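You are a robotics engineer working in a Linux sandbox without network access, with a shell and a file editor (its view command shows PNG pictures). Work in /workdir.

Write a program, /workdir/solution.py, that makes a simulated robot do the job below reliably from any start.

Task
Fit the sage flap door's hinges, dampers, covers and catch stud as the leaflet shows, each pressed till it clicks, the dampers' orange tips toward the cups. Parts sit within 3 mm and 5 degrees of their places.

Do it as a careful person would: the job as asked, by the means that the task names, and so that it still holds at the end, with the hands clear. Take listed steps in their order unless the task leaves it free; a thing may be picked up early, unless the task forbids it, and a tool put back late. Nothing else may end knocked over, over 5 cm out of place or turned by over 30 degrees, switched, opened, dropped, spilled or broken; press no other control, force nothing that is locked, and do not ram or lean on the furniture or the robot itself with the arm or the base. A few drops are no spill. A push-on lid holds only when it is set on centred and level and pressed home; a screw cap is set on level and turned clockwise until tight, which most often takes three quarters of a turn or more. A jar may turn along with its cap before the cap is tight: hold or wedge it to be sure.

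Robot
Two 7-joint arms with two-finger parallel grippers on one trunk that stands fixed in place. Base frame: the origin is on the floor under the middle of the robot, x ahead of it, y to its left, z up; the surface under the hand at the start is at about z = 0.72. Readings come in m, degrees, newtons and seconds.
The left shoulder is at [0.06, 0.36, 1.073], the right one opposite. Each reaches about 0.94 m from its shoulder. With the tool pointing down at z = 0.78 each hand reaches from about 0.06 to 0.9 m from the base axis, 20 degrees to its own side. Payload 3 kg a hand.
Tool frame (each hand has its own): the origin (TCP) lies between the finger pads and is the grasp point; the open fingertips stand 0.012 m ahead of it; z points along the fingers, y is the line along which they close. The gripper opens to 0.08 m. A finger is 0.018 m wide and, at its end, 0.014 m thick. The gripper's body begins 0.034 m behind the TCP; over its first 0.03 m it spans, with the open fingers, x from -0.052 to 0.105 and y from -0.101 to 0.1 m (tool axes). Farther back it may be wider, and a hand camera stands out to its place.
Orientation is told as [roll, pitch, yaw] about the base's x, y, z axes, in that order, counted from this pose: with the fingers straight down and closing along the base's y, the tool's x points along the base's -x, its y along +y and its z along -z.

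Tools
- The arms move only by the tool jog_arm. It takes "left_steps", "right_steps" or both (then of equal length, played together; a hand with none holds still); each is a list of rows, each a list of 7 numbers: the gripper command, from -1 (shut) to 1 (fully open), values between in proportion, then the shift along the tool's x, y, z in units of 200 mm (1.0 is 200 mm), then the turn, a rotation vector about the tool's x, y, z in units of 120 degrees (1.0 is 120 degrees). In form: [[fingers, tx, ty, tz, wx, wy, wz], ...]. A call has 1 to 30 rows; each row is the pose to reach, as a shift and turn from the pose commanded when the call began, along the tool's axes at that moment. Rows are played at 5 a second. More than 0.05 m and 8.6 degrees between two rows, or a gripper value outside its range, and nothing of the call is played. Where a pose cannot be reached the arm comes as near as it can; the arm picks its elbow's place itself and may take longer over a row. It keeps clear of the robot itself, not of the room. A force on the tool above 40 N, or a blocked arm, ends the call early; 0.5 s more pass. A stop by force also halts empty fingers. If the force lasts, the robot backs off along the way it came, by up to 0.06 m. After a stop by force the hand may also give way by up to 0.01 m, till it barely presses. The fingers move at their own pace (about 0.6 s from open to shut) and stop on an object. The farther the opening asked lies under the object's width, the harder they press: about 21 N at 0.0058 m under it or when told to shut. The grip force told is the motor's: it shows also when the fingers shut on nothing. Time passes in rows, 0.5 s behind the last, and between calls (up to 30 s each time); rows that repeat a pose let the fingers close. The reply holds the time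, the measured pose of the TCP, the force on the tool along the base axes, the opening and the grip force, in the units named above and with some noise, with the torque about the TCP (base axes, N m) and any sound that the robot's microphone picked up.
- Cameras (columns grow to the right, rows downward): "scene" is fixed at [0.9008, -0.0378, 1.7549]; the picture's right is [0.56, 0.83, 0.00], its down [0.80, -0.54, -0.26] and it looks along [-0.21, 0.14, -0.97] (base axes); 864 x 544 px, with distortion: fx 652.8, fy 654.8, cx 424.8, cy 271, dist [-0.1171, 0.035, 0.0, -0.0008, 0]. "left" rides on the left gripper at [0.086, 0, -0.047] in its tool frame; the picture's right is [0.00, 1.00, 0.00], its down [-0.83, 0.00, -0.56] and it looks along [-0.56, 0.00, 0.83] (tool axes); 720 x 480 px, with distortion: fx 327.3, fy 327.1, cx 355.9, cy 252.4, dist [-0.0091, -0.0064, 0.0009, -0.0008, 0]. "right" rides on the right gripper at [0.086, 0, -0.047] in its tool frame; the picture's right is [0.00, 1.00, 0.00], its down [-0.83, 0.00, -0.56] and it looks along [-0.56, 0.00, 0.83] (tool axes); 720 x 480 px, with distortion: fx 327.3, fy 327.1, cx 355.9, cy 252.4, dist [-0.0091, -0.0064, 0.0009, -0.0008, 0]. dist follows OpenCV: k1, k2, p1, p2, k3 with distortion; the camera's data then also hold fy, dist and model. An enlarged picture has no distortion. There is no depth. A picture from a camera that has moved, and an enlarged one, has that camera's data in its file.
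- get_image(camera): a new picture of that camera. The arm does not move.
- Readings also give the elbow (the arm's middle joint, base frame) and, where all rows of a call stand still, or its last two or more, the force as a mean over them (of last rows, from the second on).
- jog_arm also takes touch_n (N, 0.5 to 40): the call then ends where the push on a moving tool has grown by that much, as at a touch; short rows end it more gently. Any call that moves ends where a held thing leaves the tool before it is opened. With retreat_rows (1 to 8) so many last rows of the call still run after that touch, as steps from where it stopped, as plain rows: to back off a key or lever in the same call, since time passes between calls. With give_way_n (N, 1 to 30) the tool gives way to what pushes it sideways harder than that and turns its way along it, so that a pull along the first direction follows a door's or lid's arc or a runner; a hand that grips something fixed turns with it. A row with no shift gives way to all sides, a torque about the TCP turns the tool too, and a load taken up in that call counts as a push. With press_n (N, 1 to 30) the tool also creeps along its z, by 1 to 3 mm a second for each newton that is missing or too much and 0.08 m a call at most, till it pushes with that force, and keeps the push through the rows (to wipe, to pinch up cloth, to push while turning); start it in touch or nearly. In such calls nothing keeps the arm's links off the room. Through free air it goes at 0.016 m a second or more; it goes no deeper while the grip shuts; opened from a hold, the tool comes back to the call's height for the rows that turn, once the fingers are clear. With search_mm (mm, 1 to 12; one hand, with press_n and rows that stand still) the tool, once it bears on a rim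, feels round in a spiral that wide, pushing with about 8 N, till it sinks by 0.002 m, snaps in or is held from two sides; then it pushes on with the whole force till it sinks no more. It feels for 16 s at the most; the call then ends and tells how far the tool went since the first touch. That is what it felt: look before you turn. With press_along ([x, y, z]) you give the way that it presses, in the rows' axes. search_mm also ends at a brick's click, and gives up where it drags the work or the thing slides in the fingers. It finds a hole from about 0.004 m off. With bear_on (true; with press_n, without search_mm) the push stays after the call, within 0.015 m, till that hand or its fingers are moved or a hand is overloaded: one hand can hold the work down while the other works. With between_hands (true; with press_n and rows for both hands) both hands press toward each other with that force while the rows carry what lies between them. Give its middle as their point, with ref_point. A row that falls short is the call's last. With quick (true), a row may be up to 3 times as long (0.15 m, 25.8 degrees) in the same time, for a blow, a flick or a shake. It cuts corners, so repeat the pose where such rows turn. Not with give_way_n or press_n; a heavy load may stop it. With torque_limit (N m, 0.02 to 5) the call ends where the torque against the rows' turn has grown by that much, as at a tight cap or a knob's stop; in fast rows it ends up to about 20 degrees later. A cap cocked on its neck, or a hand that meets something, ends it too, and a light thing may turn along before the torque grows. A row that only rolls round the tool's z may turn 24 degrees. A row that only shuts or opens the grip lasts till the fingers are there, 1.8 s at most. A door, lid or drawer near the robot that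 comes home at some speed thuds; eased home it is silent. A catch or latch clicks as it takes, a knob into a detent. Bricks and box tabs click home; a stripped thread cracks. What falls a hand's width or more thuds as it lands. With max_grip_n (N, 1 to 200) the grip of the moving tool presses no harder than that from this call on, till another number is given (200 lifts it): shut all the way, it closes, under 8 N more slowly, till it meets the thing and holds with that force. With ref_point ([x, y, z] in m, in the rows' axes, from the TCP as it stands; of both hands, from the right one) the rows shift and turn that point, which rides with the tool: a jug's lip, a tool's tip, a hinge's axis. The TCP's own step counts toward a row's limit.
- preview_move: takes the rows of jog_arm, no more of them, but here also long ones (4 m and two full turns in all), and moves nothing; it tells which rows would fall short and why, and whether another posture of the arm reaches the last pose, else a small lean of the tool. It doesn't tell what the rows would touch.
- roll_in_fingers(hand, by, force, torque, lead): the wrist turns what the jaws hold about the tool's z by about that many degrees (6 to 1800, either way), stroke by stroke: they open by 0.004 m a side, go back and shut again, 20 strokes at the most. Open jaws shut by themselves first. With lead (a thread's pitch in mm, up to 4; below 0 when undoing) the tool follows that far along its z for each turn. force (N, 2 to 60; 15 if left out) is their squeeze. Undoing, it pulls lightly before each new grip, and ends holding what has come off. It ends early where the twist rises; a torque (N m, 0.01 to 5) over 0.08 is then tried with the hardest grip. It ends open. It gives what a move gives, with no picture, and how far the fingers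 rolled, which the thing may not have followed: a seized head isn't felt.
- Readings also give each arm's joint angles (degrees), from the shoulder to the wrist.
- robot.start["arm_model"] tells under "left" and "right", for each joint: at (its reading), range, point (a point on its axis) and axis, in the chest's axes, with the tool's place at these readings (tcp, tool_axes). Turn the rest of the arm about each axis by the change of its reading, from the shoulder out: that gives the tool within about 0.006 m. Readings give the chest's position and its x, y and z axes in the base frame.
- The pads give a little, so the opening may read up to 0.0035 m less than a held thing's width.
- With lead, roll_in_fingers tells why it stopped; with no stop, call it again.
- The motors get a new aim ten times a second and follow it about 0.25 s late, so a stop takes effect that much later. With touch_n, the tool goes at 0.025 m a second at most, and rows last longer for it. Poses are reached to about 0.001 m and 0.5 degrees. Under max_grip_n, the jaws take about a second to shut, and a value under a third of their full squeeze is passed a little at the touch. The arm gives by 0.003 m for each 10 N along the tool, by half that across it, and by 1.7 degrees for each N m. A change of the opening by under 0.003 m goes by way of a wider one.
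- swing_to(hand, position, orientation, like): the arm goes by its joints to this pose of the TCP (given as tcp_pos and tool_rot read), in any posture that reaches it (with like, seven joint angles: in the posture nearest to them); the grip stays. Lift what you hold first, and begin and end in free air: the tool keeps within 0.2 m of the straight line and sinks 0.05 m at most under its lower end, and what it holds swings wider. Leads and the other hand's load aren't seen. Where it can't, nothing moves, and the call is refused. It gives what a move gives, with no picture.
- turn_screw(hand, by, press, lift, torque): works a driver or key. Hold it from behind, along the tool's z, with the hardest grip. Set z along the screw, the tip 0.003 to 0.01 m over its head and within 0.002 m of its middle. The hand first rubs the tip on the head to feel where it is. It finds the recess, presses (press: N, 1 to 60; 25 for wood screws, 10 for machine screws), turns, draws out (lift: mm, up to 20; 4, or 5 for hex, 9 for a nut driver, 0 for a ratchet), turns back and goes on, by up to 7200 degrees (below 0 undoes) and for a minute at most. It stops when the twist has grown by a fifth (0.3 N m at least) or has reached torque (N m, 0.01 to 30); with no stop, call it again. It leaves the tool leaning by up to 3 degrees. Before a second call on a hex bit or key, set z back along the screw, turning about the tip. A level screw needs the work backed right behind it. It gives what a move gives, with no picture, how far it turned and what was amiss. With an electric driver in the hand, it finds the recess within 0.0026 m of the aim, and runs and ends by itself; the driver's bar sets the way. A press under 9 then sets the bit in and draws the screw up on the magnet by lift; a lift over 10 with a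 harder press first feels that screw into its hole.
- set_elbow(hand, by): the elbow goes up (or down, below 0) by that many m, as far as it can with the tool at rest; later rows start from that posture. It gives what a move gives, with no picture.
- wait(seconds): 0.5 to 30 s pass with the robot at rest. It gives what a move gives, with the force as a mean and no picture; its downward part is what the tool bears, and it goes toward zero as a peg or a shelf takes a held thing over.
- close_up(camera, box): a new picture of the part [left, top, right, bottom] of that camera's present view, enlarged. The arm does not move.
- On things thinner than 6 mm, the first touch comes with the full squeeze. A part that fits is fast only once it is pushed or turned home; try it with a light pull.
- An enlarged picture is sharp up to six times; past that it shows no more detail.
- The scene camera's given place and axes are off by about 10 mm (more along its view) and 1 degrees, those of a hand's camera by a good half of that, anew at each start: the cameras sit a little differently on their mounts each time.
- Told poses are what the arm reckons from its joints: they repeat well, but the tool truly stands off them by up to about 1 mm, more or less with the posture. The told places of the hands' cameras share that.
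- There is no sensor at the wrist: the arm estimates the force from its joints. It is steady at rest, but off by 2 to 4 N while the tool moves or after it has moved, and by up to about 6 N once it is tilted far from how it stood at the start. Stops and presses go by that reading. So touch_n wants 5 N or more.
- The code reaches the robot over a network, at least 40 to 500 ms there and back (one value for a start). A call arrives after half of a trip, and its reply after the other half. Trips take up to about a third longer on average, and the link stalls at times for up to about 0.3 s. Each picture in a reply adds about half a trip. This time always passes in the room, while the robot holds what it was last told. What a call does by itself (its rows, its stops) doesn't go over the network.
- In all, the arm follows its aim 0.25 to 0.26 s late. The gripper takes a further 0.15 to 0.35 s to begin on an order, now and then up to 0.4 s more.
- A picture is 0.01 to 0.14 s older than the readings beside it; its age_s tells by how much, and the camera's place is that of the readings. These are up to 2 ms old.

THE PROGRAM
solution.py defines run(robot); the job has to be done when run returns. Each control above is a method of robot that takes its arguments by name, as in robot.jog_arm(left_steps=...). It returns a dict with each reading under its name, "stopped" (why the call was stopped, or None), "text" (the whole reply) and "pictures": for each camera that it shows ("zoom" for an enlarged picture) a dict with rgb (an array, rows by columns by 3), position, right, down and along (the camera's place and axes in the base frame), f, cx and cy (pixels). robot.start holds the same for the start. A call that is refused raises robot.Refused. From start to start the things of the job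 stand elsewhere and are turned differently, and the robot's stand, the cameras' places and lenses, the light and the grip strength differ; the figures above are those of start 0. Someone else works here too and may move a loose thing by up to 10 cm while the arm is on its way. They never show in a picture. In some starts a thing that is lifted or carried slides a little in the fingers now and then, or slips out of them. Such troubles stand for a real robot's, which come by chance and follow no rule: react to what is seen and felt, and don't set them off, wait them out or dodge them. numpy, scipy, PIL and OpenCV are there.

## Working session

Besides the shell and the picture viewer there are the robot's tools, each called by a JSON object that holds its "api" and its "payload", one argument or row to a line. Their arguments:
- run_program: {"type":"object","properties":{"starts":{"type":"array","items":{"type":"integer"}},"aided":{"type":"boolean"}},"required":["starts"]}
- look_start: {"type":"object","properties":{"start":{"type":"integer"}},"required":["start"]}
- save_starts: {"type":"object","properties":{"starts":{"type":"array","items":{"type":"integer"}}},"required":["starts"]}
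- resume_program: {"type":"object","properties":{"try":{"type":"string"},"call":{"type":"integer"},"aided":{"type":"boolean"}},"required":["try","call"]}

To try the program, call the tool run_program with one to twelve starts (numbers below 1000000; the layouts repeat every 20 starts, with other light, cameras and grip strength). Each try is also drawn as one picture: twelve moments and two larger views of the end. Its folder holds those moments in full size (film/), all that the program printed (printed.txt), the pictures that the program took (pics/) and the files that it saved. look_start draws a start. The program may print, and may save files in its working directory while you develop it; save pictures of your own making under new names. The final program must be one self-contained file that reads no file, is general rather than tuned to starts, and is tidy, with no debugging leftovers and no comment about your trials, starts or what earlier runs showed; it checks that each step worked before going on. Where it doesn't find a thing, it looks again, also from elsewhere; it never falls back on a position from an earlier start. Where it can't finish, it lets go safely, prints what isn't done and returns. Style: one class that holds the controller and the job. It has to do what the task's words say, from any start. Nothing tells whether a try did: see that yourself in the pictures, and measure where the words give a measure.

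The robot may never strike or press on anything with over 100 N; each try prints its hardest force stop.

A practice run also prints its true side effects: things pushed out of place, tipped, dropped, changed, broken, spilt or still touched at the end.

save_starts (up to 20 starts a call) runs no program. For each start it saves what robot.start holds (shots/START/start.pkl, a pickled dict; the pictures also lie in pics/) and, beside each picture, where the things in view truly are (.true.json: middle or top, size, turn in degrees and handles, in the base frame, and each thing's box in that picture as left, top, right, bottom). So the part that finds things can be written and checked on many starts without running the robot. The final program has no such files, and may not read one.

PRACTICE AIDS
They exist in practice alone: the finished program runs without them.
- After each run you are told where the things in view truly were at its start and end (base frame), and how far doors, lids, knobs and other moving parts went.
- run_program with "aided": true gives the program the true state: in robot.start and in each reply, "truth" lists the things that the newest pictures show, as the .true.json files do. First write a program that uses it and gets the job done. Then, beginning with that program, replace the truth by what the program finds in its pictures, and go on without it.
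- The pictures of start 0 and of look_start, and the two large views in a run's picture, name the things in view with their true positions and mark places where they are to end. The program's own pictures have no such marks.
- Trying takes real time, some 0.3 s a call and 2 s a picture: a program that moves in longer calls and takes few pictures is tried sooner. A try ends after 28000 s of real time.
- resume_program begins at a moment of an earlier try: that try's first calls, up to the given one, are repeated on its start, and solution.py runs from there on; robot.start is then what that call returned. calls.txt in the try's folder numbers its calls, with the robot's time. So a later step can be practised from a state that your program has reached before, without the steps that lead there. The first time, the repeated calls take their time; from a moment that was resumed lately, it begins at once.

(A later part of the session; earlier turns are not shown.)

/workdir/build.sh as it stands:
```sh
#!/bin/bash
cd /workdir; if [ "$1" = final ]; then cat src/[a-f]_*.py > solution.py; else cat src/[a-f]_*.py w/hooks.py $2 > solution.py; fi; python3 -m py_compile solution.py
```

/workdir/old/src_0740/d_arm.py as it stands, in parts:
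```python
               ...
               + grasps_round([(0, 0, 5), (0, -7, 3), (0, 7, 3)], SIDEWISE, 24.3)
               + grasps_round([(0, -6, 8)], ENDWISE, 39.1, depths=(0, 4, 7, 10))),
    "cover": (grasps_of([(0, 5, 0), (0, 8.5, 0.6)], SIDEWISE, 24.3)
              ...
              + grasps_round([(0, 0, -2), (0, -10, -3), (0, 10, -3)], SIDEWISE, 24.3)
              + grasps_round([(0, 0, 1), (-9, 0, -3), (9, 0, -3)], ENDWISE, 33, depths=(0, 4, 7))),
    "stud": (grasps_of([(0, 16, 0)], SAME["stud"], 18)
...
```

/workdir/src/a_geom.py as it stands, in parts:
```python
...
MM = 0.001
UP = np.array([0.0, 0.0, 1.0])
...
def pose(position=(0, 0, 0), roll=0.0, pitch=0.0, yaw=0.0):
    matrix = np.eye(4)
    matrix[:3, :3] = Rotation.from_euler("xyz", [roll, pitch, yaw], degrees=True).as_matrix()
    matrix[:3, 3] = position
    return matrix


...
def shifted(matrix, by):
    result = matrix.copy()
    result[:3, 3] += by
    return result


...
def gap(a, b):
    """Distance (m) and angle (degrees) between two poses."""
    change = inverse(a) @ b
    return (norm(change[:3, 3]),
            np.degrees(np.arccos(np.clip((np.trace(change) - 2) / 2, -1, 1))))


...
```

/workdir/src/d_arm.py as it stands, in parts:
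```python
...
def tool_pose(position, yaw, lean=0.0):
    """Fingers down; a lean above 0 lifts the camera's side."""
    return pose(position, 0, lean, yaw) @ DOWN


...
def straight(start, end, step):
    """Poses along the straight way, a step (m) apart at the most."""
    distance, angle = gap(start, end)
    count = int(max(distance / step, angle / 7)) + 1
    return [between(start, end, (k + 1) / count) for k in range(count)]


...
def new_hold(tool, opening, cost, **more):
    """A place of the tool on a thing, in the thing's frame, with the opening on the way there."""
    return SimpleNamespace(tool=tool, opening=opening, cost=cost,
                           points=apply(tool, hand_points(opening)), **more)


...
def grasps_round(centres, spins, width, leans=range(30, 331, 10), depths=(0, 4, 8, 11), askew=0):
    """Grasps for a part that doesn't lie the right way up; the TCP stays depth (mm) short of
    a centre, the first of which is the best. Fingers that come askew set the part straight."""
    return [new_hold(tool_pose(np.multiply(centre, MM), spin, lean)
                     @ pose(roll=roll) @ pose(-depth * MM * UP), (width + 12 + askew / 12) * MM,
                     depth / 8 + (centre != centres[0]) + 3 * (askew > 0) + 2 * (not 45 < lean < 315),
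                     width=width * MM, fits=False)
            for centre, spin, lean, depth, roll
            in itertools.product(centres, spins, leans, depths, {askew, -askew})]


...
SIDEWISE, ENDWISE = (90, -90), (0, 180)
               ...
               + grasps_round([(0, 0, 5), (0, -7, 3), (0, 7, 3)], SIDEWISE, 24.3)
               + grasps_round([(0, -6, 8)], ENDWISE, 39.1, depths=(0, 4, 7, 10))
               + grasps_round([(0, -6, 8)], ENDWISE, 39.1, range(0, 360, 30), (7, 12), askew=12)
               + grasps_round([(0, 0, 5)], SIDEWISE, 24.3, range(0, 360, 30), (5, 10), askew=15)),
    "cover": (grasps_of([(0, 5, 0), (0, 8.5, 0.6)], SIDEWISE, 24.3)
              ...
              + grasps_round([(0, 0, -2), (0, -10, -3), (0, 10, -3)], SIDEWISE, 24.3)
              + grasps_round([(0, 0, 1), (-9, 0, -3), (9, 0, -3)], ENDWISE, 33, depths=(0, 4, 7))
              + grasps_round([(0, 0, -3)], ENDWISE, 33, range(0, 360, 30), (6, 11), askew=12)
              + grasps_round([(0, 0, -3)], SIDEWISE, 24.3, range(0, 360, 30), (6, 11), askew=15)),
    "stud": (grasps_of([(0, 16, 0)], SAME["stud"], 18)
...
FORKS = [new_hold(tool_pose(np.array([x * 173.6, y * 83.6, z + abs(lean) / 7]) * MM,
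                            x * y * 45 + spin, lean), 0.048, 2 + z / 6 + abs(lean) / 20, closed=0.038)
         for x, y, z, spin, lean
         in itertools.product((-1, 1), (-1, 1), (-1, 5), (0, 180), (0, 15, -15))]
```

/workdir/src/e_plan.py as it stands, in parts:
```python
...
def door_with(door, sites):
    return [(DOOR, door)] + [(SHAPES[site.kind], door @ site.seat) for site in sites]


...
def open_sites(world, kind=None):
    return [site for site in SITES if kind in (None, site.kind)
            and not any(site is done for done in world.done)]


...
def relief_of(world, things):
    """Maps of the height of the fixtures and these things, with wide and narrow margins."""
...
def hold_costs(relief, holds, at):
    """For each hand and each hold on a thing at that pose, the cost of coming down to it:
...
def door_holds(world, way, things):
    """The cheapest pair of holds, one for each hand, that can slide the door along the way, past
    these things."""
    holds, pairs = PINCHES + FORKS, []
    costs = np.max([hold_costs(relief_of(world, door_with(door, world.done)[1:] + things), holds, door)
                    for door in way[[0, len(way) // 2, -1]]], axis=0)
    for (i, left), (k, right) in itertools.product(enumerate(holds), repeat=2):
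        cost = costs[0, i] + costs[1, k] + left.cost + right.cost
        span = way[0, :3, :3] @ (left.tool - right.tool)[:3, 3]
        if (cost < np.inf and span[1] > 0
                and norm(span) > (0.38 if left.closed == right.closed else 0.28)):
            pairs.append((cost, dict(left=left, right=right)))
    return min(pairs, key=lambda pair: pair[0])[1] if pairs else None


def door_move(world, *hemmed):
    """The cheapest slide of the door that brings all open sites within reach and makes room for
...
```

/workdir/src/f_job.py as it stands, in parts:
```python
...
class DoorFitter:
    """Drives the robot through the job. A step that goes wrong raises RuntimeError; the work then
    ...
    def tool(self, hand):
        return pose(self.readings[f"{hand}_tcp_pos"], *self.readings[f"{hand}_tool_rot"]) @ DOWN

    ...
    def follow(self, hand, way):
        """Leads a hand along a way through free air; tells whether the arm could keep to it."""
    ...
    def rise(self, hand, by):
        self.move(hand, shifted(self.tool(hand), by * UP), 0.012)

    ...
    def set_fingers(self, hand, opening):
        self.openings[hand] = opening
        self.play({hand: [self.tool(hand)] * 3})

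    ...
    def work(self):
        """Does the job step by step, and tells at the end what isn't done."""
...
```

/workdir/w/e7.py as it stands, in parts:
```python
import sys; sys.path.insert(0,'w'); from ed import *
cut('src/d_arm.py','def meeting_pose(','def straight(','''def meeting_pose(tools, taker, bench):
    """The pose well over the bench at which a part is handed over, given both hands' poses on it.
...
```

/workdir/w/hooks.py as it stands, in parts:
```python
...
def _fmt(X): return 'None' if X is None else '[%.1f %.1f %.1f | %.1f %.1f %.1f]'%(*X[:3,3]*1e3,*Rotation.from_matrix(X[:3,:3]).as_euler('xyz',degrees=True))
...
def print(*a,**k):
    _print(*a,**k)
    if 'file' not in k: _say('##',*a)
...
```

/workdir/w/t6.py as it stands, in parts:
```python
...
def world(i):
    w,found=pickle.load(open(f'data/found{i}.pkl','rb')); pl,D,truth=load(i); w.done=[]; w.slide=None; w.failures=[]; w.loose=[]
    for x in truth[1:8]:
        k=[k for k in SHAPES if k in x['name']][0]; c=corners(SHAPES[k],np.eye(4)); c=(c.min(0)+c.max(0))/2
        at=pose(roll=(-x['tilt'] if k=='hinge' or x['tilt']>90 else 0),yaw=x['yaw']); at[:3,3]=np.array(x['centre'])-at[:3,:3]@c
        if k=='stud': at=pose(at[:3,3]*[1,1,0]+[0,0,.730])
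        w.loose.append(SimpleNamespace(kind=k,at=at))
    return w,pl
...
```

```bash
cd /workdir; python3 - <<'E'
import sys; sys.path.insert(0,'w'); from ed import *
sub('src/d_arm.py','''               + grasps_round([(0, -6, 8)], ENDWISE, 39.1, depths=(0, 4, 7, 10))
               + grasps_round([(0, -6, 8)], ENDWISE, 39.1, range(0, 360, 30), (7, 12), askew=12)
               + grasps_round([(0, 0, 5)], SIDEWISE, 24.3, range(0, 360, 30), (5, 10), askew=15)),''','''               + grasps_round([(0, -6, 8)], ENDWISE, 39.1, depths=(0, 4, 7, 10))),''',
'''ENDWISE, 33, depths=(0, 4, 7))
              + grasps_round([(0, 0, -3)], ENDWISE, 33, range(0, 360, 30), (6, 11), askew=12)
              + grasps_round([(0, 0, -3)], SIDEWISE, 24.3, range(0, 360, 30), (6, 11), askew=15)),''','''ENDWISE, 33, depths=(0, 4, 7))),''')
E
awk 'length>100{print FILENAME": "FNR}' src/*.py; cat w/x7.py; grep -n " 57[0-9]\.\| 58[0-9]\." runs/036_start218/calls.txt | head -5; grep -n "DROP" runs/036_start200/log.txt; head -3 runs/036_start200/calls.txt; cat w/hooks.py | head -60
```

```text
src/d_arm.py: 131
src/d_arm.py: 183
src/e_plan.py: 295
MODEL={'left': {'at': [11.36, 9.91, 5.77, 115.46, -1.23, 54.7, 17.88], 'range': [[-164.0, 164.0], [-99.0, 99.0], [-164.0, 164.0], [6.0, 174.0], [-164.0, 164.0], [-33.0, 179.0], [-209.0, 119.0]], 'point': [[0.06, 0.36, 0.0], [0.06, 0.36, 0.0], [0.1133, 0.3493, 0.3113], [0.191, 0.3252, 0.2971], [0.5354, 0.2169, 0.1424], [0.5354, 0.2169, 0.1424], [0.6191, 0.1901, 0.0354]], 'axis': [[0.0, 0.0, -1.0], [0.1969, 0.9804, 0.0], [-0.1688, 0.0339, -0.9851], [0.293, 0.956, -0.0173], [-0.7771, 0.2486, 0.5782], [0.3049, 0.9524, 0.0002], [0.0003, -0.0003, 1.0]], 'slides': [False, False, False, False, False, False, False], 'tcp': [0.6191, 0.1901, -0.0646], 'tool_axes':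 [[-1.0, -0.0022, 0.0003], [-0.0022, 1.0, 0.0003], [-0.0003, 0.0003, -1.0]]}, 'right': {'at': [14.37, -12.35, 6.91, 143.27, 1.99, 49.0, 19.91], 'range': [[-164.0, 164.0], [-99.0, 99.0], [-164.0, 164.0], [6.0, 174.0], [-164.0, 164.0], [-33.0, 179.0], [-209.0, 119.0]], 'point': [[0.06, -0.36, 0.0], [0.06, -0.36, 0.0], [-0.0055, -0.3768, 0.3087], [0.0696, -0.3473, 0.3262], [0.3921, -0.2279, 0.1365], [0.3921, -0.2279, 0.1365], [0.4749, -0.198, 0.0295]], 'axis': [[0.0, 0.0, 1.0], [-0.2482, 0.9687, 0.0], [-0.2071, -0.0531, 0.9769], [-0.3603, 0.9325, -0.0257], [0.7099, 0.2562, -0.6561], [-0.3391, 0.9407, 0.0005], [-0.0002, 0.0004, -1.0]], 'slides': [False, False, False, False, False, False, False], 'tcp': [0.4749, -0.198, -0.0705], 'tool_axes': [[-1.0, 0.0014, 0.0002], [0.0014, 1.0, 0.0004], [-0.0002, 0.0004, -1.0]]}}
def run(robot):
    f=DoorFitter.__new__(DoorFitter); f.robot=robot; f.readings=robot.wait(seconds=0.5); f.troubles=(RuntimeError,robot.Refused); f.arms=MODEL
    f.openings={h:(0.06 if f.width(h)>0.04 else 0) for h in HANDS}; f.clicks=0; f.load=None
    f.world=SimpleNamespace(bench=None)
    J=lambda h: np.round(f.readings[h+'_joint angles']).astype(int).tolist()
    h=min(HANDS,key=lambda h:abs(f.tool(h)[1,3])); print(h,J(h),_fmt(f.tool(h)))
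    sw=robot.swing_to
    f.heed=lambda r:(print('   ',r['time_s'],np.round(r[h+'_joint angles']).astype(int).tolist(),r[h+'_tcp_pos'],r['stopped']),r)[1]
    try: f.travel(h,tool_pose((0.6737,0.007,0.96),-37.3))
    except f.troubles as e: print('!',e)
    print(J(h),_fmt(f.tool(h)))
    try: f.park(h)
    except f.troubles as e: print('!',e)
    print(J(h),_fmt(f.tool(h)))
233:233 573.5 s jog_arm
234:234 577.9 s jog_arm
235:235 579.3 s swing_to
236:236 579.7 s close_up
237:237 580.2 s close_up
140: 338.1 ## 338 DROP cover
253: 557.7 ## 558 DROP hinge
1 3.4 s jog_arm
2 6.6 s jog_arm
3 7.7 s swing_to


# ================================================================ development hooks
import pickle, time, traceback
_n=[0]; _log=open('log.txt','w'); _F=[None]
def _say(*a):
    print('%6.1f'%(_F[0].readings['time_s'] if _F[0] else 0),*a,file=_log,flush=True)
def _fmt(X): return 'None' if X is None else '[%.1f %.1f %.1f | %.1f %.1f %.1f]'%(*X[:3,3]*1e3,*Rotation.from_matrix(X[:3,:3]).as_euler('xyz',degrees=True))
def _name(shape):
    for k,v in list(SHAPES.items())+[('door',DOOR),('rack',RACK),('leaflet',LEAFLET)]:
        if v is shape: return k
    return 'site'
def _draw(v,items,name):
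    im=(255*(np.ascontiguousarray(v.rgb[:,:,::-1])/255.)**0.7).astype(np.uint8)
    for sh,T in items:
        for p in edges(v,sh,T)[1]: cv2.circle(im,(int(p[0]*16),int(p[1]*16)),16,(0,255,0),-1,cv2.LINE_AA,4)
    _n[0]+=1; fn='o%03d_%s'%(_n[0],name); cv2.imwrite(fn+'.jpg',im); return fn
def _bare(v): return dict(rgb=cv2.imencode('.png',v.rgb)[1],f=v.f,centre=v.centre,pose=v.pose,cover=v.cover,tool=v.cover[0][1] if v.cover else None)
_best_fit=best_fit
def best_fit(views,shape,starts,firm,*a,**k):
    m,at=_best_fit(views,shape,starts,firm,*a,**k)
    for view in views:
        fn=_draw(view,[(shape,at)] if at is not None else [],_name(shape))
        if len(view.cover): pickle.dump((_bare(view),shape,starts,at),open(fn+'.pkl','wb'))
    _say('   fit',fn,'%.2f'%m,_fmt(at))
    return m,at
_sightings=sightings
def sightings(view,hue,world,thorough):
    t=time.process_time(); ps=[]; w={**vars(world),'slide':None,'loose':[],'done':[s.name for s in world.done]}
    for p in _sightings(view,hue,world,thorough):
        _say('   seen',p.kind+_fmt(p.at),'%.2f'%p.mark); ps.append(p); yield p
    fn=_draw(view,loose_things(ps)+fixtures(world)+[(DOOR,world.door)],'survey')
    pickle.dump((_bare(view),w),open(fn+'.pkl','wb'))
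    _say('   parts',fn,'%.0fs'%(time.process_time()-t),'door',_fmt(world.door),'clutter',len(world.clutter),'loose',len(world.loose))
def _short(a):
    if isinstance(a,np.ndarray) and a.shape==(4,4): return _fmt(a)
    if isinstance(a,SimpleNamespace): return getattr(a,'name',None) or (a.kind+_fmt(a.at) if hasattr(a,'kind') else ('goal'+_fmt(a.goal) if hasattr(a,'goal') else ('%s cost %.1f grasp %s open %.0f'%(a.hand,a.cost,_fmt(a.grasp.tool@DOWN),a.grasp.opening*1e3) if hasattr(a,'grasp') else '.')))
    if isinstance(a,float): return '%.4f'%a
    return '' if callable(a) else str(a)[:60]
def _wrap(name):
    f=getattr(DoorFitter,name)
    def g(self,*a,**k):
        _F[0]=self; _say(name,*map(_short,a),*[f'{x}={_short(y)}' for x,y in k.items()])
        r=f(self,*a,**k)
        if name=='calibrate': _say('  corr',*[c+_fmt(x) for c,x in self.corrections.items()],'door',_fmt(self.world.door))
        if name=='sight_load': _say('   held',_fmt(self.load.held))
        if r is not None and name!='sight_load': _say('  ',name,'->',_short(r))
        return r
    setattr(DoorFitter,name,g)
for _m in vars(DoorFitter).copy():
    if not _m.startswith('_') and _m not in 'route heed view_of hand_room plans stand_back grip tool width push play follow move rise set_fingers travel park hover carrier zoom look advance work feel_down'.split(): _wrap(_m)
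_play=DoorFitter.play
def _p(self,ways,**o):
    _F[0]=self
    try: return _play(self,ways,**o)
    finally:
        r=self.readings; extra=[x[:60 if 'as much as was asked' in x else 170] for x in r['text'].split('\n') if not x.startswith(('left','right','chest','time_s')) and x.strip()]
        for h,w in ways.items():
            d,a=gap(self.tool(h),w[-1])
            if o or extra or d>0.004 or a>1 or len(ways)>1 or (self.openings[h]==0 and len(w)==3): _say('     play',h,len(w),{k:v for k,v in o.items() if k!='press_along'},'left',np.round((self.tool(h)-w[-1])[:3,3]*1e3,1),'%.1fdeg'%a,'z %.1f'%(self.tool(h)[2,3]*1e3),'F',r.get(h+'_mean force',r[h+'_contact_force']),'w',r[h+'_width'],*extra,*(['J',r[h+'_joint angles']] if d>0.004 and not o else []))
```

```bash
cd /workdir; python3 - <<'E'
import sys; sys.path.insert(0,'w'); from ed import *
sub('src/d_arm.py','''    return [new_hold(tool_pose(np.multiply(centre, MM), spin, lean)
                     @ pose(roll=roll) @ pose(-depth * MM * UP), (width + 12 + askew / 12) * MM,
                     depth / 8 + (centre != centres[0]) + 3 * (askew > 0) + 2 * (not 45 < lean < 315),
                     width=width * MM, fits=False)
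''','''    return [new_hold(tool_pose(np.multiply(centre, MM), spin, lean)
                     @ pose(roll=roll) @ pose(-depth * MM * UP), (width + 12 + askew / 12) * MM,
                     depth / 8 + askew / 8 + (centre != centres[0]) + 2 * (not 45 < lean < 315),
                     width=width * MM, fits=False)
''','''                            x * y * 45 + spin, lean), 0.048, 2 + z / 6 + abs(lean) / 20, closed=0.038)
''','''                            x * y * 45 + spin, lean),
                  0.048, 2 + z / 6 + abs(lean) / 20, closed=0.038)
''')
sub('src/e_plan.py','''    costs = np.max([hold_costs(relief_of(world, door_with(door, world.done)[1:] + things), holds, door)
                    for door in way[[0, len(way) // 2, -1]]], axis=0)
''','''    costs = np.max([hold_costs(relief_of(world, door_with(door, world.done)[1:] + things),
                               holds, door) for door in way[[0, len(way) // 2, -1]]], axis=0)
''')
E
awk 'length>100{print FILENAME": "FNR}' src/*.py
cat > w/x10.py <<'E'
def run(robot):
    t=time.time(); f=DoorFitter(robot); f.troubles=(RuntimeError,robot.Refused); w=f.world
    rng=np.random.default_rng(int(abs(robot.start['left_tcp_pos'][0])*1e4+abs(robot.start['right_tcp_pos'][1])*1e4+robot.start['pictures']['scene']['f']*10))
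    line_up=f.line_up; left={'damper','cover'}; forced=[0]
    def lu(seat):
        load=f.load
        if load.part.kind in left and len(open_sites(w,load.part.kind))==1:
            left.discard(load.part.kind); home=line_up(seat); f.rise(load.hand,0.012)
            off=np.array([rng.choice([-1,1])*0.03,0.025*(load.part.kind=='damper'),0])
            f.follow(load.hand,straight(f.tool(load.hand),shifted(f.tool(load.hand),w.door[:3,:3]@off),0.02))
            f.load=None; f.set_fingers(load.hand,load.grasp.width+0.012); f.rise(load.hand,0.03); f.load=load
            print('%.0f DROP'%f.readings['time_s'],load.part.kind,end=' '); f.set_fingers(load.hand,0)
        return line_up(seat)
    f.line_up=lu; adv=f.advance
    def ad():
        if len(w.done)==5 and not forced[0] and not w.slide:
            forced[0]=1
            for x in (85,-85,145,-145):
                w.slide=door_move(w,SimpleNamespace(kind='cover',at=w.door@pose((x*MM,0.11,-0.01))))
                if w.slide: print('%.0f FORCED'%f.readings['time_s'],_fmt(w.door),_fmt(w.slide.goal)); break
        adv()
    f.advance=ad; sd=f.slide_door
    def sl():
        goal=w.slide.goal; ff=all(h.closed for h in w.slide.holds.values()); d=gap(w.door,goal)[0]; sd(); print('slide %.0f'%(d*1e3),ff,'off %.1f mm %.1f deg'%(gap(goal,w.door)[0]*1e3,gap(goal,w.door)[1]))
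    f.slide_door=sl
    try: f.work()
    except Exception: print(traceback.format_exc()[-900:])
    print('clicks',f.clicks,'real %.0fs cpu %.0fs'%(time.time()-t,time.process_time()))
E
./build.sh dev w/x10.py
```

```text
(no output)
```

{"api": "run_program", "payload": {
  "starts": [220,222,225,231,236,238,228,234]
}}

```text
start 220: the program ran to its end; ended at 3300 s after 1468 calls; force stops 0; side effects: none; picture: runs/039_start220/film.png
truly, at the start (base frame, m): sage flap door middle [0.725, 0.0, 0.731], turned -41.0 degrees; press-in hinge middle [0.464, 0.117, 0.746], turned -45.0 degrees; soft-close damper middle [0.555, -0.079, 0.731], turned -133.0 degrees; arm cover middle [0.451, -0.039, 0.727], turned -19.0 degrees; press-in hinge middle [0.556, 0.209, 0.746], turned -45.0 degrees; soft-close damper middle [0.584, -0.149, 0.731], turned -127.0 degrees; arm cover middle [0.76, -0.252, 0.727], turned -15.0 degrees; catch stud middle [0.347, 0.055, 0.73], turned -108.0 degrees
truly, at the end (base frame, m): sage flap door middle [0.615, -0.153, 0.731], turned -75.0 degrees; press-in hinge middle [0.681, -0.017, 0.75], turned -75.0 degrees; soft-close damper middle [0.667, -0.02, 0.769], turned -75.0 degrees; arm cover middle [0.766, -0.231, 0.762], turned -75.0 degrees; press-in hinge middle [0.741, -0.238, 0.748], turned -75.0 degrees; soft-close damper middle [0.728, -0.242, 0.767], turned -74.0 degrees; arm cover middle [0.738, -0.042, 0.729], turned -72.0 degrees; catch stud middle [0.347, 0.055, 0.73], turned -108.0 degrees
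slide 51 False off 5.8 mm 2.1 deg
601 DROP damper Setback: the damper slipped out of the fingers.
Setback: a move was stopped: stopped in row 3 (left hand): the held thing left the tool; the commanded pose is now the measured one.
1423 FORCED [627.4 -61.5 742.5 | -0.3 0.2 -80.7] [611.4 -109.5 742.5 | -0.3 0.2 -80.7]
slide 51 True off 5.2 mm 1.8 deg
1557 DROP cover Setback: the cover slipped out of the fingers.
slide 48 True off 2.4 mm 0.1 deg
Setback: no cover is found.
Setback: no cover is found.
Setback: no cover is found.
Setback: no cover is found.
Setback: no cover is found.
Setback: no cover is found.
Setback: no cover is found.
Not done: cover 1, stud.
clicks 5 real 3067s cpu 1004s

start 222: the program ran to its end; ended at 1585 s after 830 calls; force stops 0; side effects: none; picture: runs/039_start222/film.png
truly, at the start (base frame, m): sage flap door middle [0.702, -0.058, 0.731], turned -43.0 degrees; press-in hinge middle [0.383, -0.032, 0.733], turned 50.0 degrees; soft-close damper middle [0.678, -0.306, 0.731], turned 38.0 degrees; arm cover middle [0.553, -0.161, 0.727], turned -14.0 degrees; press-in hinge middle [0.52, 0.174, 0.746], turned -45.0 degrees; soft-close damper middle [0.753, -0.294, 0.731], turned -149.0 degrees; arm cover middle [0.48, -0.019, 0.729], turned 137.0 degrees; catch stud middle [0.54, -0.075, 0.73], turned -161.0 degrees; flap door leaflet middle [0.823, 0.238, 0.794], turned -41.0 degrees
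truly, at the end (base frame, m): sage flap door middle [0.651, -0.279, 0.731], turned -86.0 degrees; press-in hinge middle [0.758, -0.387, 0.748], turned -86.0 degrees; soft-close damper middle [0.744, -0.388, 0.767], turned -86.0 degrees; arm cover middle [0.769, -0.156, 0.763], turned -86.0 degrees; press-in hinge middle [0.743, -0.158, 0.75], turned -86.0 degrees; soft-close damper middle [0.729, -0.159, 0.769], turned -86.0 degrees; arm cover middle [0.784, -0.385, 0.761], turned 93.0 degrees; catch stud middle [0.59, -0.283, 0.74], turned 117.0 degrees
slide 32 False off 5.5 mm 1.5 deg
Setback: the hinge slipped out of the fingers.
Setback: the hinge slipped out of the fingers.
Setback: the damper slipped out of the fingers.
slide 32 False off 1.7 mm 0.3 deg
861 DROP damper Setback: the damper slipped out of the fingers.
slide 112 True off 4.4 mm 0.1 deg
1118 FORCED [675.6 -196.0 740.8 | 0.2 -0.1 -85.2] [659.6 -204.0 740.8 | 0.2 -0.1 -93.2]
slide 18 True off 2.0 mm 0.4 deg
1272 DROP cover Setback: the cover slipped out of the fingers.
slide 80 True off 1.9 mm 0.1 deg
Setback: the cover isn't where it was seen.
All parts are fitted.
clicks 7 real 1579s cpu 376s

start 225: the program ran to its end; ended at 1176 s after 517 calls; force stops 0; side effects: none; picture: runs/039_start225/film.png
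truly, at the start (base frame, m): sage flap door middle [0.775, -0.061, 0.731], turned -53.0 degrees; press-in hinge middle [0.545, -0.078, 0.733], turned 48.0 degrees; soft-close damper middle [0.355, 0.059, 0.731], turned 71.0 degrees; arm cover middle [0.431, -0.006, 0.727], turned -149.0 degrees; press-in hinge middle [0.607, 0.162, 0.735], turned 5.0 degrees; soft-close damper middle [0.507, 0.003, 0.731], turned 150.0 degrees; arm cover middle [0.587, -0.181, 0.727], turned 44.0 degrees; catch stud middle [0.426, 0.237, 0.73], turned 158.0 degrees; flap door leaflet middle [0.938, 0.216, 0.794], turned -53.0 degrees
truly, at the end (base frame, m): sage flap door middle [0.705, -0.085, 0.731], turned -75.0 degrees; press-in hinge middle [0.83, -0.171, 0.749], turned -76.0 degrees; soft-close damper middle [0.355, 0.059, 0.731], turned 71.0 degrees; arm cover middle [0.431, -0.006, 0.727], turned -149.0 degrees; press-in hinge middle [0.772, 0.052, 0.749], turned -75.0 degrees; soft-close damper middle [0.759, 0.048, 0.768], turned -75.0 degrees; arm cover middle [0.587, -0.181, 0.727], turned 44.0 degrees; catch stud middle [0.426, 0.237, 0.73], turned 158.0 degrees
slide 76 False off 1.6 mm 1.2 deg
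Setback: the hinge slipped out of the fingers.
Setback: the damper isn't where it was seen.
Setback: the fingers met something at the damper.
Setback: the fingers met something at the damper.
Setback: the fingers met something at the damper.
Setback: the fingers met something at the damper.
Setback: the fingers met something at the damper.
Setback: the fingers met something at the damper.
Setback: the fingers met something at the damper.
Not done: damper 2, cover 1, cover 2, stud.
clicks 3 real 1065s cpu 223s

start 231: the program ran to its end; ended at 1068 s after 522 calls; force stops 0; side effects: none; picture: runs/039_start231/film.png
truly, at the start (base frame, m): sage flap door middle [0.764, -0.04, 0.731], turned -44.0 degrees; press-in hinge middle [0.499, 0.082, 0.746], turned -45.0 degrees; soft-close damper middle [0.507, -0.061, 0.731], turned -16.0 degrees; arm cover middle [0.625, -0.098, 0.729], turned 163.0 degrees; press-in hinge middle [0.591, 0.174, 0.746], turned -45.0 degrees; soft-close damper middle [0.541, -0.131, 0.731], turned 160.0 degrees; arm cover middle [0.723, -0.217, 0.727], turned 70.0 degrees; catch stud middle [0.398, 0.022, 0.73], turned 87.0 degrees; flap door leaflet middle [0.944, 0.2, 0.794], turned -49.0 degrees
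truly, at the end (base frame, m): sage flap door middle [0.68, -0.102, 0.731], turned -70.0 degrees; press-in hinge middle [0.556, 0.059, 0.746], turned -79.0 degrees; soft-close damper middle [0.507, -0.061, 0.731], turned -16.0 degrees; arm cover middle [0.6, -0.051, 0.748], turned 109.0 degrees; press-in hinge middle [0.677, 0.109, 0.737], turned -68.0 degrees; soft-close damper middle [0.541, -0.131, 0.731], turned 160.0 degrees; arm cover middle [0.645, -0.179, 0.748], turned -70.0 degrees; catch stud middle [0.398, 0.022, 0.73], turned 87.0 degrees
Setback: the cover isn't where it was seen.
slide 109 False off 5.1 mm 1.3 deg
Setback: the hinge slipped out of the fingers.
Setback: the hinge slipped out of the fingers.
Setback: the fingers met something at the hinge.
Setback: the fingers met something at the hinge.
Setback: the fingers met something at the hinge.
Setback: the fingers met something at the hinge.
Setback: the hinge slipped out of the fingers.
Setback: the fingers met something at the hinge.
Setback: the fingers met something at the hinge.
Setback: the fingers met something at the hinge.
Not done: hinge 1, hinge 2, damper 1, damper 2, cover 1, cover 2, stud.
clicks 0 real 1204s cpu 330s

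start 236: the program ran to its end; ended at 1098 s after 587 calls; force stops 1, the hardest at 40 N; side effects: none; picture: runs/039_start236/film.png
truly, at the start (base frame, m): sage flap door middle [0.696, -0.051, 0.731], turned -51.0 degrees; press-in hinge middle [0.325, 0.059, 0.733], turned -17.0 degrees; soft-close damper middle [0.566, -0.138, 0.731], turned -159.0 degrees; arm cover middle [0.463, -0.036, 0.727], turned 161.0 degrees; press-in hinge middle [0.52, 0.174, 0.746], turned -45.0 degrees; soft-close damper middle [0.473, -0.097, 0.731], turned -32.0 degrees; arm cover middle [0.778, -0.295, 0.727], turned 115.0 degrees; catch stud middle [0.603, -0.225, 0.73], turned -57.0 degrees; flap door leaflet middle [0.902, 0.21, 0.794], turned -47.0 degrees
truly, at the end (base frame, m): sage flap door middle [0.631, -0.078, 0.731], turned -76.0 degrees; press-in hinge middle [0.755, -0.165, 0.749], turned -76.0 degrees; soft-close damper middle [0.742, -0.169, 0.768], turned -76.0 degrees; arm cover middle [0.726, 0.064, 0.762], turned 104.0 degrees; press-in hinge middle [0.7, 0.058, 0.749], turned -76.0 degrees; soft-close damper middle [0.687, 0.055, 0.768], turned -76.0 degrees; arm cover middle [0.781, -0.159, 0.762], turned -76.0 degrees; catch stud middle [0.571, -0.093, 0.741], turned -119.0 degrees
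slide 25 False off 3.9 mm 1.2 deg
476 DROP damper Setback: the damper slipped out of the fingers.
slide 40 True off 9.9 mm 3.2 deg
826 FORCED [654.9 -79.5 741.4 | -0.0 -0.1 -70.4] [622.9 -79.5 741.4 | -0.0 -0.1 -78.4]
slide 32 True off 9.3 mm 2.3 deg
949 DROP cover Setback: the cover slipped out of the fingers.
All parts are fitted.
clicks 7 real 1067s cpu 187s

start 238: the program ran to its end; ended at 1861 s after 952 calls; force stops 0; side effects: none; picture: runs/039_start238/film.png
truly, at the start (base frame, m): sage flap door middle [0.727, 0.064, 0.731], turned -45.0 degrees; press-in hinge middle [0.464, 0.188, 0.746], turned -45.0 degrees; soft-close damper middle [0.56, -0.06, 0.731], turned 43.0 degrees; arm cover middle [0.5, 0.024, 0.727], turned 46.0 degrees; press-in hinge middle [0.556, 0.28, 0.746], turned -45.0 degrees; soft-close damper middle [0.42, 0.056, 0.731], turned 82.0 degrees; arm cover middle [0.816, -0.181, 0.727], turned -22.0 degrees; catch stud middle [0.623, 0.262, 0.732], turned -60.0 degrees; flap door leaflet middle [0.904, 0.326, 0.794], turned -29.0 degrees
truly, at the end (base frame, m): sage flap door middle [0.602, -0.018, 0.731], turned -91.0 degrees; press-in hinge middle [0.704, 0.094, 0.751], turned -92.0 degrees; soft-close damper middle [0.69, 0.094, 0.769], turned -91.0 degrees; arm cover middle [0.73, 0.093, 0.764], turned 89.0 degrees; press-in hinge middle [0.698, -0.136, 0.748], turned -92.0 degrees; soft-close damper middle [0.684, -0.136, 0.767], turned -92.0 degrees; arm cover middle [0.725, -0.137, 0.761], turned -92.0 degrees; catch stud middle [0.54, -0.017, 0.74], turned 96.0 degrees
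slide 98 False off 6.2 mm 1.8 deg
523 DROP damper Setback: the damper slipped out of the fingers.
slide 74 True off 9.8 mm 2.5 deg
1338 FORCED [606.4 -17.5 742.1 | -0.1 0.6 -89.8] [590.4 -25.5 742.1 | -0.1 0.6 -97.8]
slide 18 True off 14.1 mm 6.1 deg
1450 DROP cover Setback: the cover slipped out of the fingers.
Setback: the stud isn't gripped.
All parts are fitted.
clicks 7 real 1721s cpu 422s

start 228: the program ran to its end; ended at 1224 s after 610 calls; force stops 0; side effects: none; picture: runs/039_start228/film.png
truly, at the start (base frame, m): sage flap door middle [0.646, 0.141, 0.731], turned -48.0 degrees; press-in hinge middle [0.393, 0.259, 0.746], turned -45.0 degrees; soft-close damper middle [0.455, 0.131, 0.731], turned 109.0 degrees; arm cover middle [0.391, 0.119, 0.727], turned -128.0 degrees; press-in hinge middle [0.485, 0.351, 0.746], turned -45.0 degrees; soft-close damper middle [0.29, 0.181, 0.731], turned -171.0 degrees; arm cover middle [0.497, 0.072, 0.727], turned -6.0 degrees; catch stud middle [0.576, 0.424, 0.73], turned -126.0 degrees
truly, at the end (base frame, m): sage flap door middle [0.587, 0.079, 0.731], turned -62.0 degrees; press-in hinge middle [0.62, 0.228, 0.749], turned -62.0 degrees; soft-close damper middle [0.608, 0.221, 0.768], turned -62.0 degrees; arm cover middle [0.752, 0.037, 0.762], turned -62.0 degrees; press-in hinge middle [0.728, 0.024, 0.749], turned -62.0 degrees; soft-close damper middle [0.716, 0.018, 0.768], turned -62.0 degrees; arm cover middle [0.643, 0.24, 0.762], turned -62.0 degrees; catch stud middle [0.532, 0.05, 0.741], turned -128.0 degrees
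356 DROP damper Setback: the damper slipped out of the fingers.
slide 18 True off 1.3 mm 3.3 deg
slide 80 True off 40.1 mm 11.4 deg
839 FORCED [622.6 90.3 741.4 | 0.2 -0.0 -53.0] [574.6 74.3 741.4 | 0.2 -0.0 -65.0]
slide 51 True off 13.1 mm 3.2 deg
956 DROP cover Setback: the cover slipped out of the fingers.
All parts are fitted.
clicks 7 real 1168s cpu 235s

start 234: the program ran to its end; ended at 558 s after 321 calls; force stops 0; side effects: none; picture: runs/039_start234/film.png
truly, at the start (base frame, m): sage flap door middle [0.616, 0.04, 0.731], turned -44.0 degrees; press-in hinge middle [0.358, 0.153, 0.746], turned -45.0 degrees; soft-close damper middle [0.367, 0.251, 0.731], turned 136.0 degrees; arm cover middle [0.56, -0.17, 0.727], turned -162.0 degrees; press-in hinge middle [0.45, 0.244, 0.746], turned -45.0 degrees; soft-close damper middle [0.616, -0.202, 0.731], turned 89.0 degrees; arm cover middle [0.496, -0.036, 0.729], turned -37.0 degrees; catch stud middle [0.534, -0.112, 0.73], turned 131.0 degrees; flap door leaflet middle [0.801, 0.236, 0.794], turned -46.0 degrees
truly, at the end (base frame, m): sage flap door middle [0.616, 0.039, 0.731], turned -44.0 degrees; press-in hinge middle [0.602, 0.191, 0.749], turned -44.0 degrees; soft-close damper middle [0.744, 0.052, 0.739], turned -43.0 degrees; arm cover middle [0.56, -0.17, 0.727], turned -162.0 degrees; press-in hinge middle [0.768, 0.031, 0.749], turned -44.0 degrees; soft-close damper middle [0.593, 0.181, 0.768], turned -44.0 degrees; arm cover middle [0.496, -0.036, 0.729], turned -37.0 degrees; catch stud middle [0.534, -0.112, 0.73], turned 131.0 degrees
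460 DROP damper Setback: the damper slipped out of the fingers.
Setback: the damper can't be taken.
Setback: the damper can't be taken.
Setback: the damper can't be taken.
Setback: the damper can't be taken.
Setback: the damper can't be taken.
Setback: the damper can't be taken.
Setback: the damper can't be taken.
Not done: damper 2, cover 1, cover 2, stud.
clicks 3 real 582s cpu 98s
```

```bash
cd /workdir; grep -n "Setback\|take \|fit_part\|set_aside\|touch_n': 8" runs/039_start225/log.txt | cut -c1-210 | tail -32
```

```text
203: 558.8 ## Setback: the damper isn't where it was seen.
220: 600.0 fit_part damper[470.3 -75.7 728.8 | 0.6 1.2 167.2] damper 1
228: 628.1 take damper[471.1 -76.4 728.6 | -0.1 0.2 168.4] left cost 0.6 grasp [0.0 0.0 11.4 | 0.0 -10.0 90.0] open 36
229: 633.5      play left 9 {'touch_n': 8} left [-0.2 -0.2  0.1] 0.2deg z 740.1 F [-1.5, 0.4, 3.8] w 0.0365
256: 657.9 set_aside damper[349.5 61.1 729.2 | -0.0 0.3 70.5]
262: 668.7 take damper[349.6 60.9 729.3 | 0.1 0.3 70.7] left cost 6.1 grasp [0.0 -6.0 15.9 | 0.0 20.0 0.0] open 51
263: 677.2      play left 9 {'touch_n': 8} left [ 0.3 -0.7  5.1] 0.3deg z 750.2 F [-0.2, -2.8, 1.2] w 0.0509 stopped in row 9 (left hand): the force on the tool changed 
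264: 677.2 ## Setback: the fingers met something at the damper.
280: 715.9 set_aside damper[349.6 61.1 728.9 | -0.4 -0.5 70.6]
286: 728.0 take damper[349.7 60.4 728.6 | -0.2 -0.4 70.8] left cost 6.0 grasp [0.0 -6.0 15.9 | 0.0 -20.0 180.0] open 51
287: 737.5      play left 9 {'touch_n': 8} left [ 0.6 -0.2  5.7] 0.1deg z 750.2 F [-0.4, -1.9, 3.1] w 0.0509 stopped in row 9 (left hand): the force on the tool changed 
288: 737.5 ## Setback: the fingers met something at the damper.
304: 789.5 set_aside damper[349.7 61.3 729.2 | -0.1 0.3 70.5]
312: 820.6 take damper[348.7 61.0 728.7 | -0.1 0.3 70.6] right cost 6.2 grasp [0.0 -6.0 15.9 | 0.0 20.0 0.0] open 51
313: 829.1      play right 9 {'touch_n': 8} left [-0.2 -0.2  5.1] 0.2deg z 749.6 F [1.3, 2.7, 1.1] w 0.0517 stopped in row 9 (right hand): the force on the tool changed
314: 829.1 ## Setback: the fingers met something at the damper.
330: 873.7 set_aside damper[349.6 61.1 728.7 | -0.2 0.3 70.6]
338: 907.5 take damper[349.6 60.3 728.3 | -0.3 -0.3 70.7] right cost 6.2 grasp [0.0 -6.0 15.9 | 0.0 -20.0 180.0] open 51
339: 916.0      play right 9 {'touch_n': 8} left [-0.1  0.5  6.3] 0.3deg z 750.4 F [0.7, 2.7, -0.4] w 0.0517 stopped in row 9 (right hand): the force on the tool changed
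340: 916.0 ## Setback: the fingers met something at the damper.
359: 975.3 set_aside damper[349.7 61.2 729.0 | -0.1 0.2 70.6]
365: 991.6 take damper[349.8 60.9 729.2 | -0.9 0.5 70.0] left cost 9.1 grasp [0.0 -6.0 15.9 | 0.0 20.0 0.0] open 51
366:1000.6      play left 9 {'touch_n': 8} left [-0.2 -0.5  3.7] 0.3deg z 748.8 F [0.3, -2.1, 6.2] w 0.0509 stopped in row 9 (left hand): the force on the tool changed 
367:1000.6 ## Setback: the fingers met something at the damper.
383:1043.7 set_aside damper[349.6 61.2 729.0 | -0.1 0.3 70.6]
389:1057.4 take damper[349.9 60.6 728.7 | -0.3 -0.1 70.8] left cost 9.0 grasp [0.0 -6.0 15.9 | 0.0 -20.0 180.0] open 51
390:1066.6      play left 9 {'touch_n': 8} left [-0.1 -0.8  3.7] 0.3deg z 748.3 F [-1.0, 0.2, 3.6] w 0.0509 stopped in row 9 (left hand): the force on the tool changed 
391:1066.6 ## Setback: the fingers met something at the damper.
407:1120.0 set_aside damper[349.3 61.2 728.9 | -0.2 0.5 70.4]
415:1151.3 take damper[348.7 61.1 728.8 | 0.1 0.3 70.6] right cost 8.2 grasp [0.0 -6.0 14.4 | 0.0 10.0 0.0] open 45
416:1160.0      play right 9 {'touch_n': 8} left [-0.2  0.5  8.6] 0.4deg z 751.8 F [1.0, 1.6, -0.3] w 0.0448 stopped in row 9 (right hand): the force on the tool changed
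417:1160.0 ## Setback: the fingers met something at the damper.
```

```bash
cd /workdir; grep -n "Setback\|take \|fit_part\|set_aside\|touch_n': 8" runs/039_start231/log.txt | cut -c1-190 | tail -42 | head -30
```

```text
127: 358.1      play left 7 {'touch_n': 8} left [ 0.4  0.3 -0. ] 0.2deg z 745.0 F [-1.3, 1.1, 0.3] w 0.014
132: 372.2      play right 7 {'touch_n': 8} left [-0.3 -0.3 -0.6] 0.1deg z 742.0 F [-1.1, -1.1, 1.3] w 0.048
157: 443.0 fit_part hinge[477.6 60.2 738.0 | -0.1 -0.6 -45.1] hinge 1
165: 465.2 take hinge[477.5 60.1 737.8 | 0.2 -0.3 -45.1] left cost 0.0 grasp [0.0 16.0 21.0 | 0.0 0.0 90.0] open 30
166: 469.9      play left 9 {'touch_n': 8} left [ 0.1  0.2 -0.2] 0.3deg z 758.7 F [-0.5, 0.8, -0.5] w 0.0295
170: 475.6 ## Setback: the hinge slipped out of the fingers.
190: 514.1 fit_part hinge[569.5 152.1 737.6 | 0.1 -0.8 -45.2] hinge 1
196: 548.6 take hinge[569.4 151.9 738.0 | -0.4 -0.5 -45.1] left cost 0.0 grasp [0.0 16.0 21.0 | 0.0 0.0 -90.0] open 30
197: 552.5      play left 9 {'touch_n': 8} left [-0.2  0.6 -0.8] 0.3deg z 758.1 F [-0.5, 0.6, 0.9] w 0.03
201: 558.6 ## Setback: the hinge slipped out of the fingers.
220: 598.5 fit_part hinge[647.4 104.7 739.0 | -19.6 -18.8 -68.7] hinge 1
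226: 612.9 take hinge[647.5 104.6 739.1 | -19.7 -18.3 -68.6] left cost 1.4 grasp [0.0 16.0 22.4 | 0.0 -10.0 90.0] open 30
227: 617.0      play left 9 {'touch_n': 8} left [ 0.1  0.8 19.3] 0.3deg z 773.3 F [0.3, 2.2, 1.9] w 0.0297 stopped in row 7 (left hand): the force on the tool changed 
228: 617.0 ## Setback: the fingers met something at the hinge.
247: 657.4 fit_part hinge[647.7 104.8 739.4 | -20.0 -19.1 -68.4] hinge 1
253: 673.4 take hinge[647.8 104.9 739.5 | -19.9 -18.6 -68.6] left cost 1.4 grasp [0.0 16.0 22.4 | 0.0 10.0 -90.0] open 30
254: 677.2      play left 9 {'touch_n': 8} left [ 0.5  0.1 19.4] 0.3deg z 773.7 F [2.0, 1.2, 0.5] w 0.0297 stopped in row 7 (left hand): the force on the tool changed 
255: 677.2 ## Setback: the fingers met something at the hinge.
274: 718.9 fit_part hinge[647.7 104.8 739.0 | -19.5 -18.5 -69.0] hinge 1
280: 736.1 take hinge[647.7 104.5 739.4 | -19.6 -18.7 -68.9] left cost 2.5 grasp [0.0 16.0 23.9 | 0.0 -20.0 90.0] open 30
281: 740.2      play left 9 {'touch_n': 8} left [ 0.4 -0.  19.3] 0.1deg z 774.9 F [-0.5, 1.9, 1.0] w 0.0297 stopped in row 6 (left hand): the force on the tool changed 
282: 740.2 ## Setback: the fingers met something at the hinge.
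301: 780.5 fit_part hinge[647.8 104.5 738.9 | -19.5 -18.6 -69.5] hinge 1
307: 799.3 take hinge[648.4 104.7 739.6 | -19.4 -18.6 -69.4] left cost 2.5 grasp [0.0 16.0 23.9 | 0.0 20.0 -90.0] open 30
308: 803.0      play left 9 {'touch_n': 8} left [ 1.1  0.7 18.9] 0.4deg z 774.8 F [0.0, 2.0, 0.1] w 0.0297 stopped in row 6 (left hand): the force on the tool changed 
309: 803.0 ## Setback: the fingers met something at the hinge.
328: 847.0 fit_part hinge[647.9 104.9 738.8 | -19.6 -18.7 -69.5] hinge 1
334: 864.9 take hinge[647.6 104.5 739.6 | -19.3 -18.8 -69.4] left cost 5.3 grasp [0.0 16.0 22.4 | -0.0 10.0 90.0] open 30
335: 869.8      play left 9 {'touch_n': 8} left [ 0.3  0.1 -0.5] 0.2deg z 754.1 F [0.3, 1.2, 0.3] w 0.0297
338: 873.8 ## Setback: the hinge slipped out of the fingers.
```

```bash
cd /workdir; sed -n 256,262p runs/039_start225/log.txt | cut -c1-150; sed -n 220,226p runs/039_start231/log.txt | cut -c1-150; ls runs/039_start225/*survey.jpg | tail -8;  grep -n "parts o" runs/039_start231/log.txt | cut -c1-100
```

```text
 657.9 set_aside damper[349.5 61.1 729.2 | -0.0 0.3 70.5]
 657.9 approach damper[349.5 61.1 729.2 | -0.0 0.3 70.5] 
 668.7 sight_part left damper[349.5 61.1 729.2 | -0.0 0.3 70.5]
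 668.7    fit o080_damper 0.69 [349.6 60.9 729.3 | 0.1 0.3 70.7]
 668.7    fit o081_damper 0.69 [349.6 61.0 729.2 | 0.3 0.3 71.0]
 668.7    approach -> left cost 6.1 grasp [0.0 -6.0 15.9 | 0.0 20.0 0.0] open 51
 668.7 take damper[349.6 60.9 729.3 | 0.1 0.3 70.7] left cost 6.1 grasp [0.0 -6.0 15.9 | 0.0 20.0 0.0] open 51
 598.5 fit_part hinge[647.4 104.7 739.0 | -19.6 -18.8 -68.7] hinge 1
 598.5 approach hinge[647.4 104.7 739.0 | -19.6 -18.8 -68.7] 
 612.9 sight_part left hinge[647.4 104.7 739.0 | -19.6 -18.8 -68.7]
 612.9    fit o067_hinge 0.64 [647.5 104.6 739.1 | -19.7 -18.3 -68.6]
 612.9    fit o068_hinge 0.64 [647.5 104.6 739.0 | -19.7 -18.2 -68.5]
 612.9    approach -> left cost 1.4 grasp [0.0 16.0 22.4 | 0.0 -10.0 90.0] open 30
 612.9 take hinge[647.5 104.6 739.1 | -19.7 -18.3 -68.6] left cost 1.4 grasp [0.0 16.0 22.4 | 0.0 -10.0 90.0] open 30
runs/039_start225/o051_survey.jpg
runs/039_start225/o068_survey.jpg
runs/039_start225/o085_survey.jpg
runs/039_start225/o091_survey.jpg
runs/039_start225/o097_survey.jpg
runs/039_start225/o105_survey.jpg
runs/039_start225/o111_survey.jpg
runs/039_start225/o117_survey.jpg
61: 205.2    parts o028_survey 30s door [763.8 -40.4 740.8 | 0.0 0.0 -43.9] clutter 10 loose 7
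85: 261.8    parts o034_survey 13s door [763.8 -40.4 740.8 | 0.0 0.0 -43.9] clutter 10 loose 7
155: 443.0    parts o052_survey 18s door [680.2 -101.7 740.8 | 0.0 0.0 -70.6] clutter 7 loose 7
189: 514.1    parts o060_survey 38s door [680.2 -101.7 740.8 | 0.0 0.0 -70.6] clutter 8 loose 7
219: 598.5    parts o066_survey 17s door [680.2 -101.7 740.8 | 0.0 0.0 -70.6] clutter 8 loose 7
246: 657.4    parts o072_survey 23s door [680.2 -101.7 740.8 | 0.0 0.0 -70.6] clutter 8 loose 7
273: 718.9    parts o078_survey 23s door [680.2 -101.7 740.8 | 0.0 0.0 -70.6] clutter 7 loose 7
300: 780.5    parts o084_survey 22s door [680.2 -101.7 740.8 | 0.0 0.0 -70.6] clutter 8 loose 7
327: 847.0    parts o090_survey 23s door [680.2 -101.7 740.8 | 0.0 0.0 -70.6] clutter 8 loose 7
356: 913.8    parts o096_survey 22s door [680.2 -101.7 740.8 | 0.0 0.0 -70.6] clutter 8 loose 7
383: 979.1    parts o102_survey 21s door [680.2 -101.7 740.8 | 0.0 0.0 -70.6] clutter 8 loose 7
410:1036.5    parts o108_survey 15s door [680.2 -101.7 740.8 | 0.0 0.0 -70.6] clutter 7 loose 7
```

```bash
cd /workdir; python3 - <<'E'
import cv2,numpy as np
def L(f,h=520):
    im=cv2.imread(f); return cv2.resize(im,(int(im.shape[1]*h/im.shape[0]),h),interpolation=cv2.INTER_AREA)
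a=cv2.imread('runs/039_start225/o085_survey.jpg'); b=cv2.imread('runs/039_start231/o066_survey.jpg'); print(a.shape)
cv2.imwrite('/tmp/a.png',a[200:1400,100:1300]); cv2.imwrite('/tmp/b.png',b[300:1300,300:1300])
r1=np.hstack([L('/tmp/a.png'),L('runs/039_start225/o081_damper.jpg')]); r2=np.hstack([L('/tmp/b.png'),L('runs/039_start231/o068_hinge.jpg')])
W=max(r1.shape[1],r2.shape[1]); P=lambda r:np.pad(r,((0,0),(0,W-r.shape[1]),(0,0)))
cv2.imwrite('w/a.png',np.vstack([P(r1),P(r2)]))
E
```

```text
(1600, 1600, 3)
```

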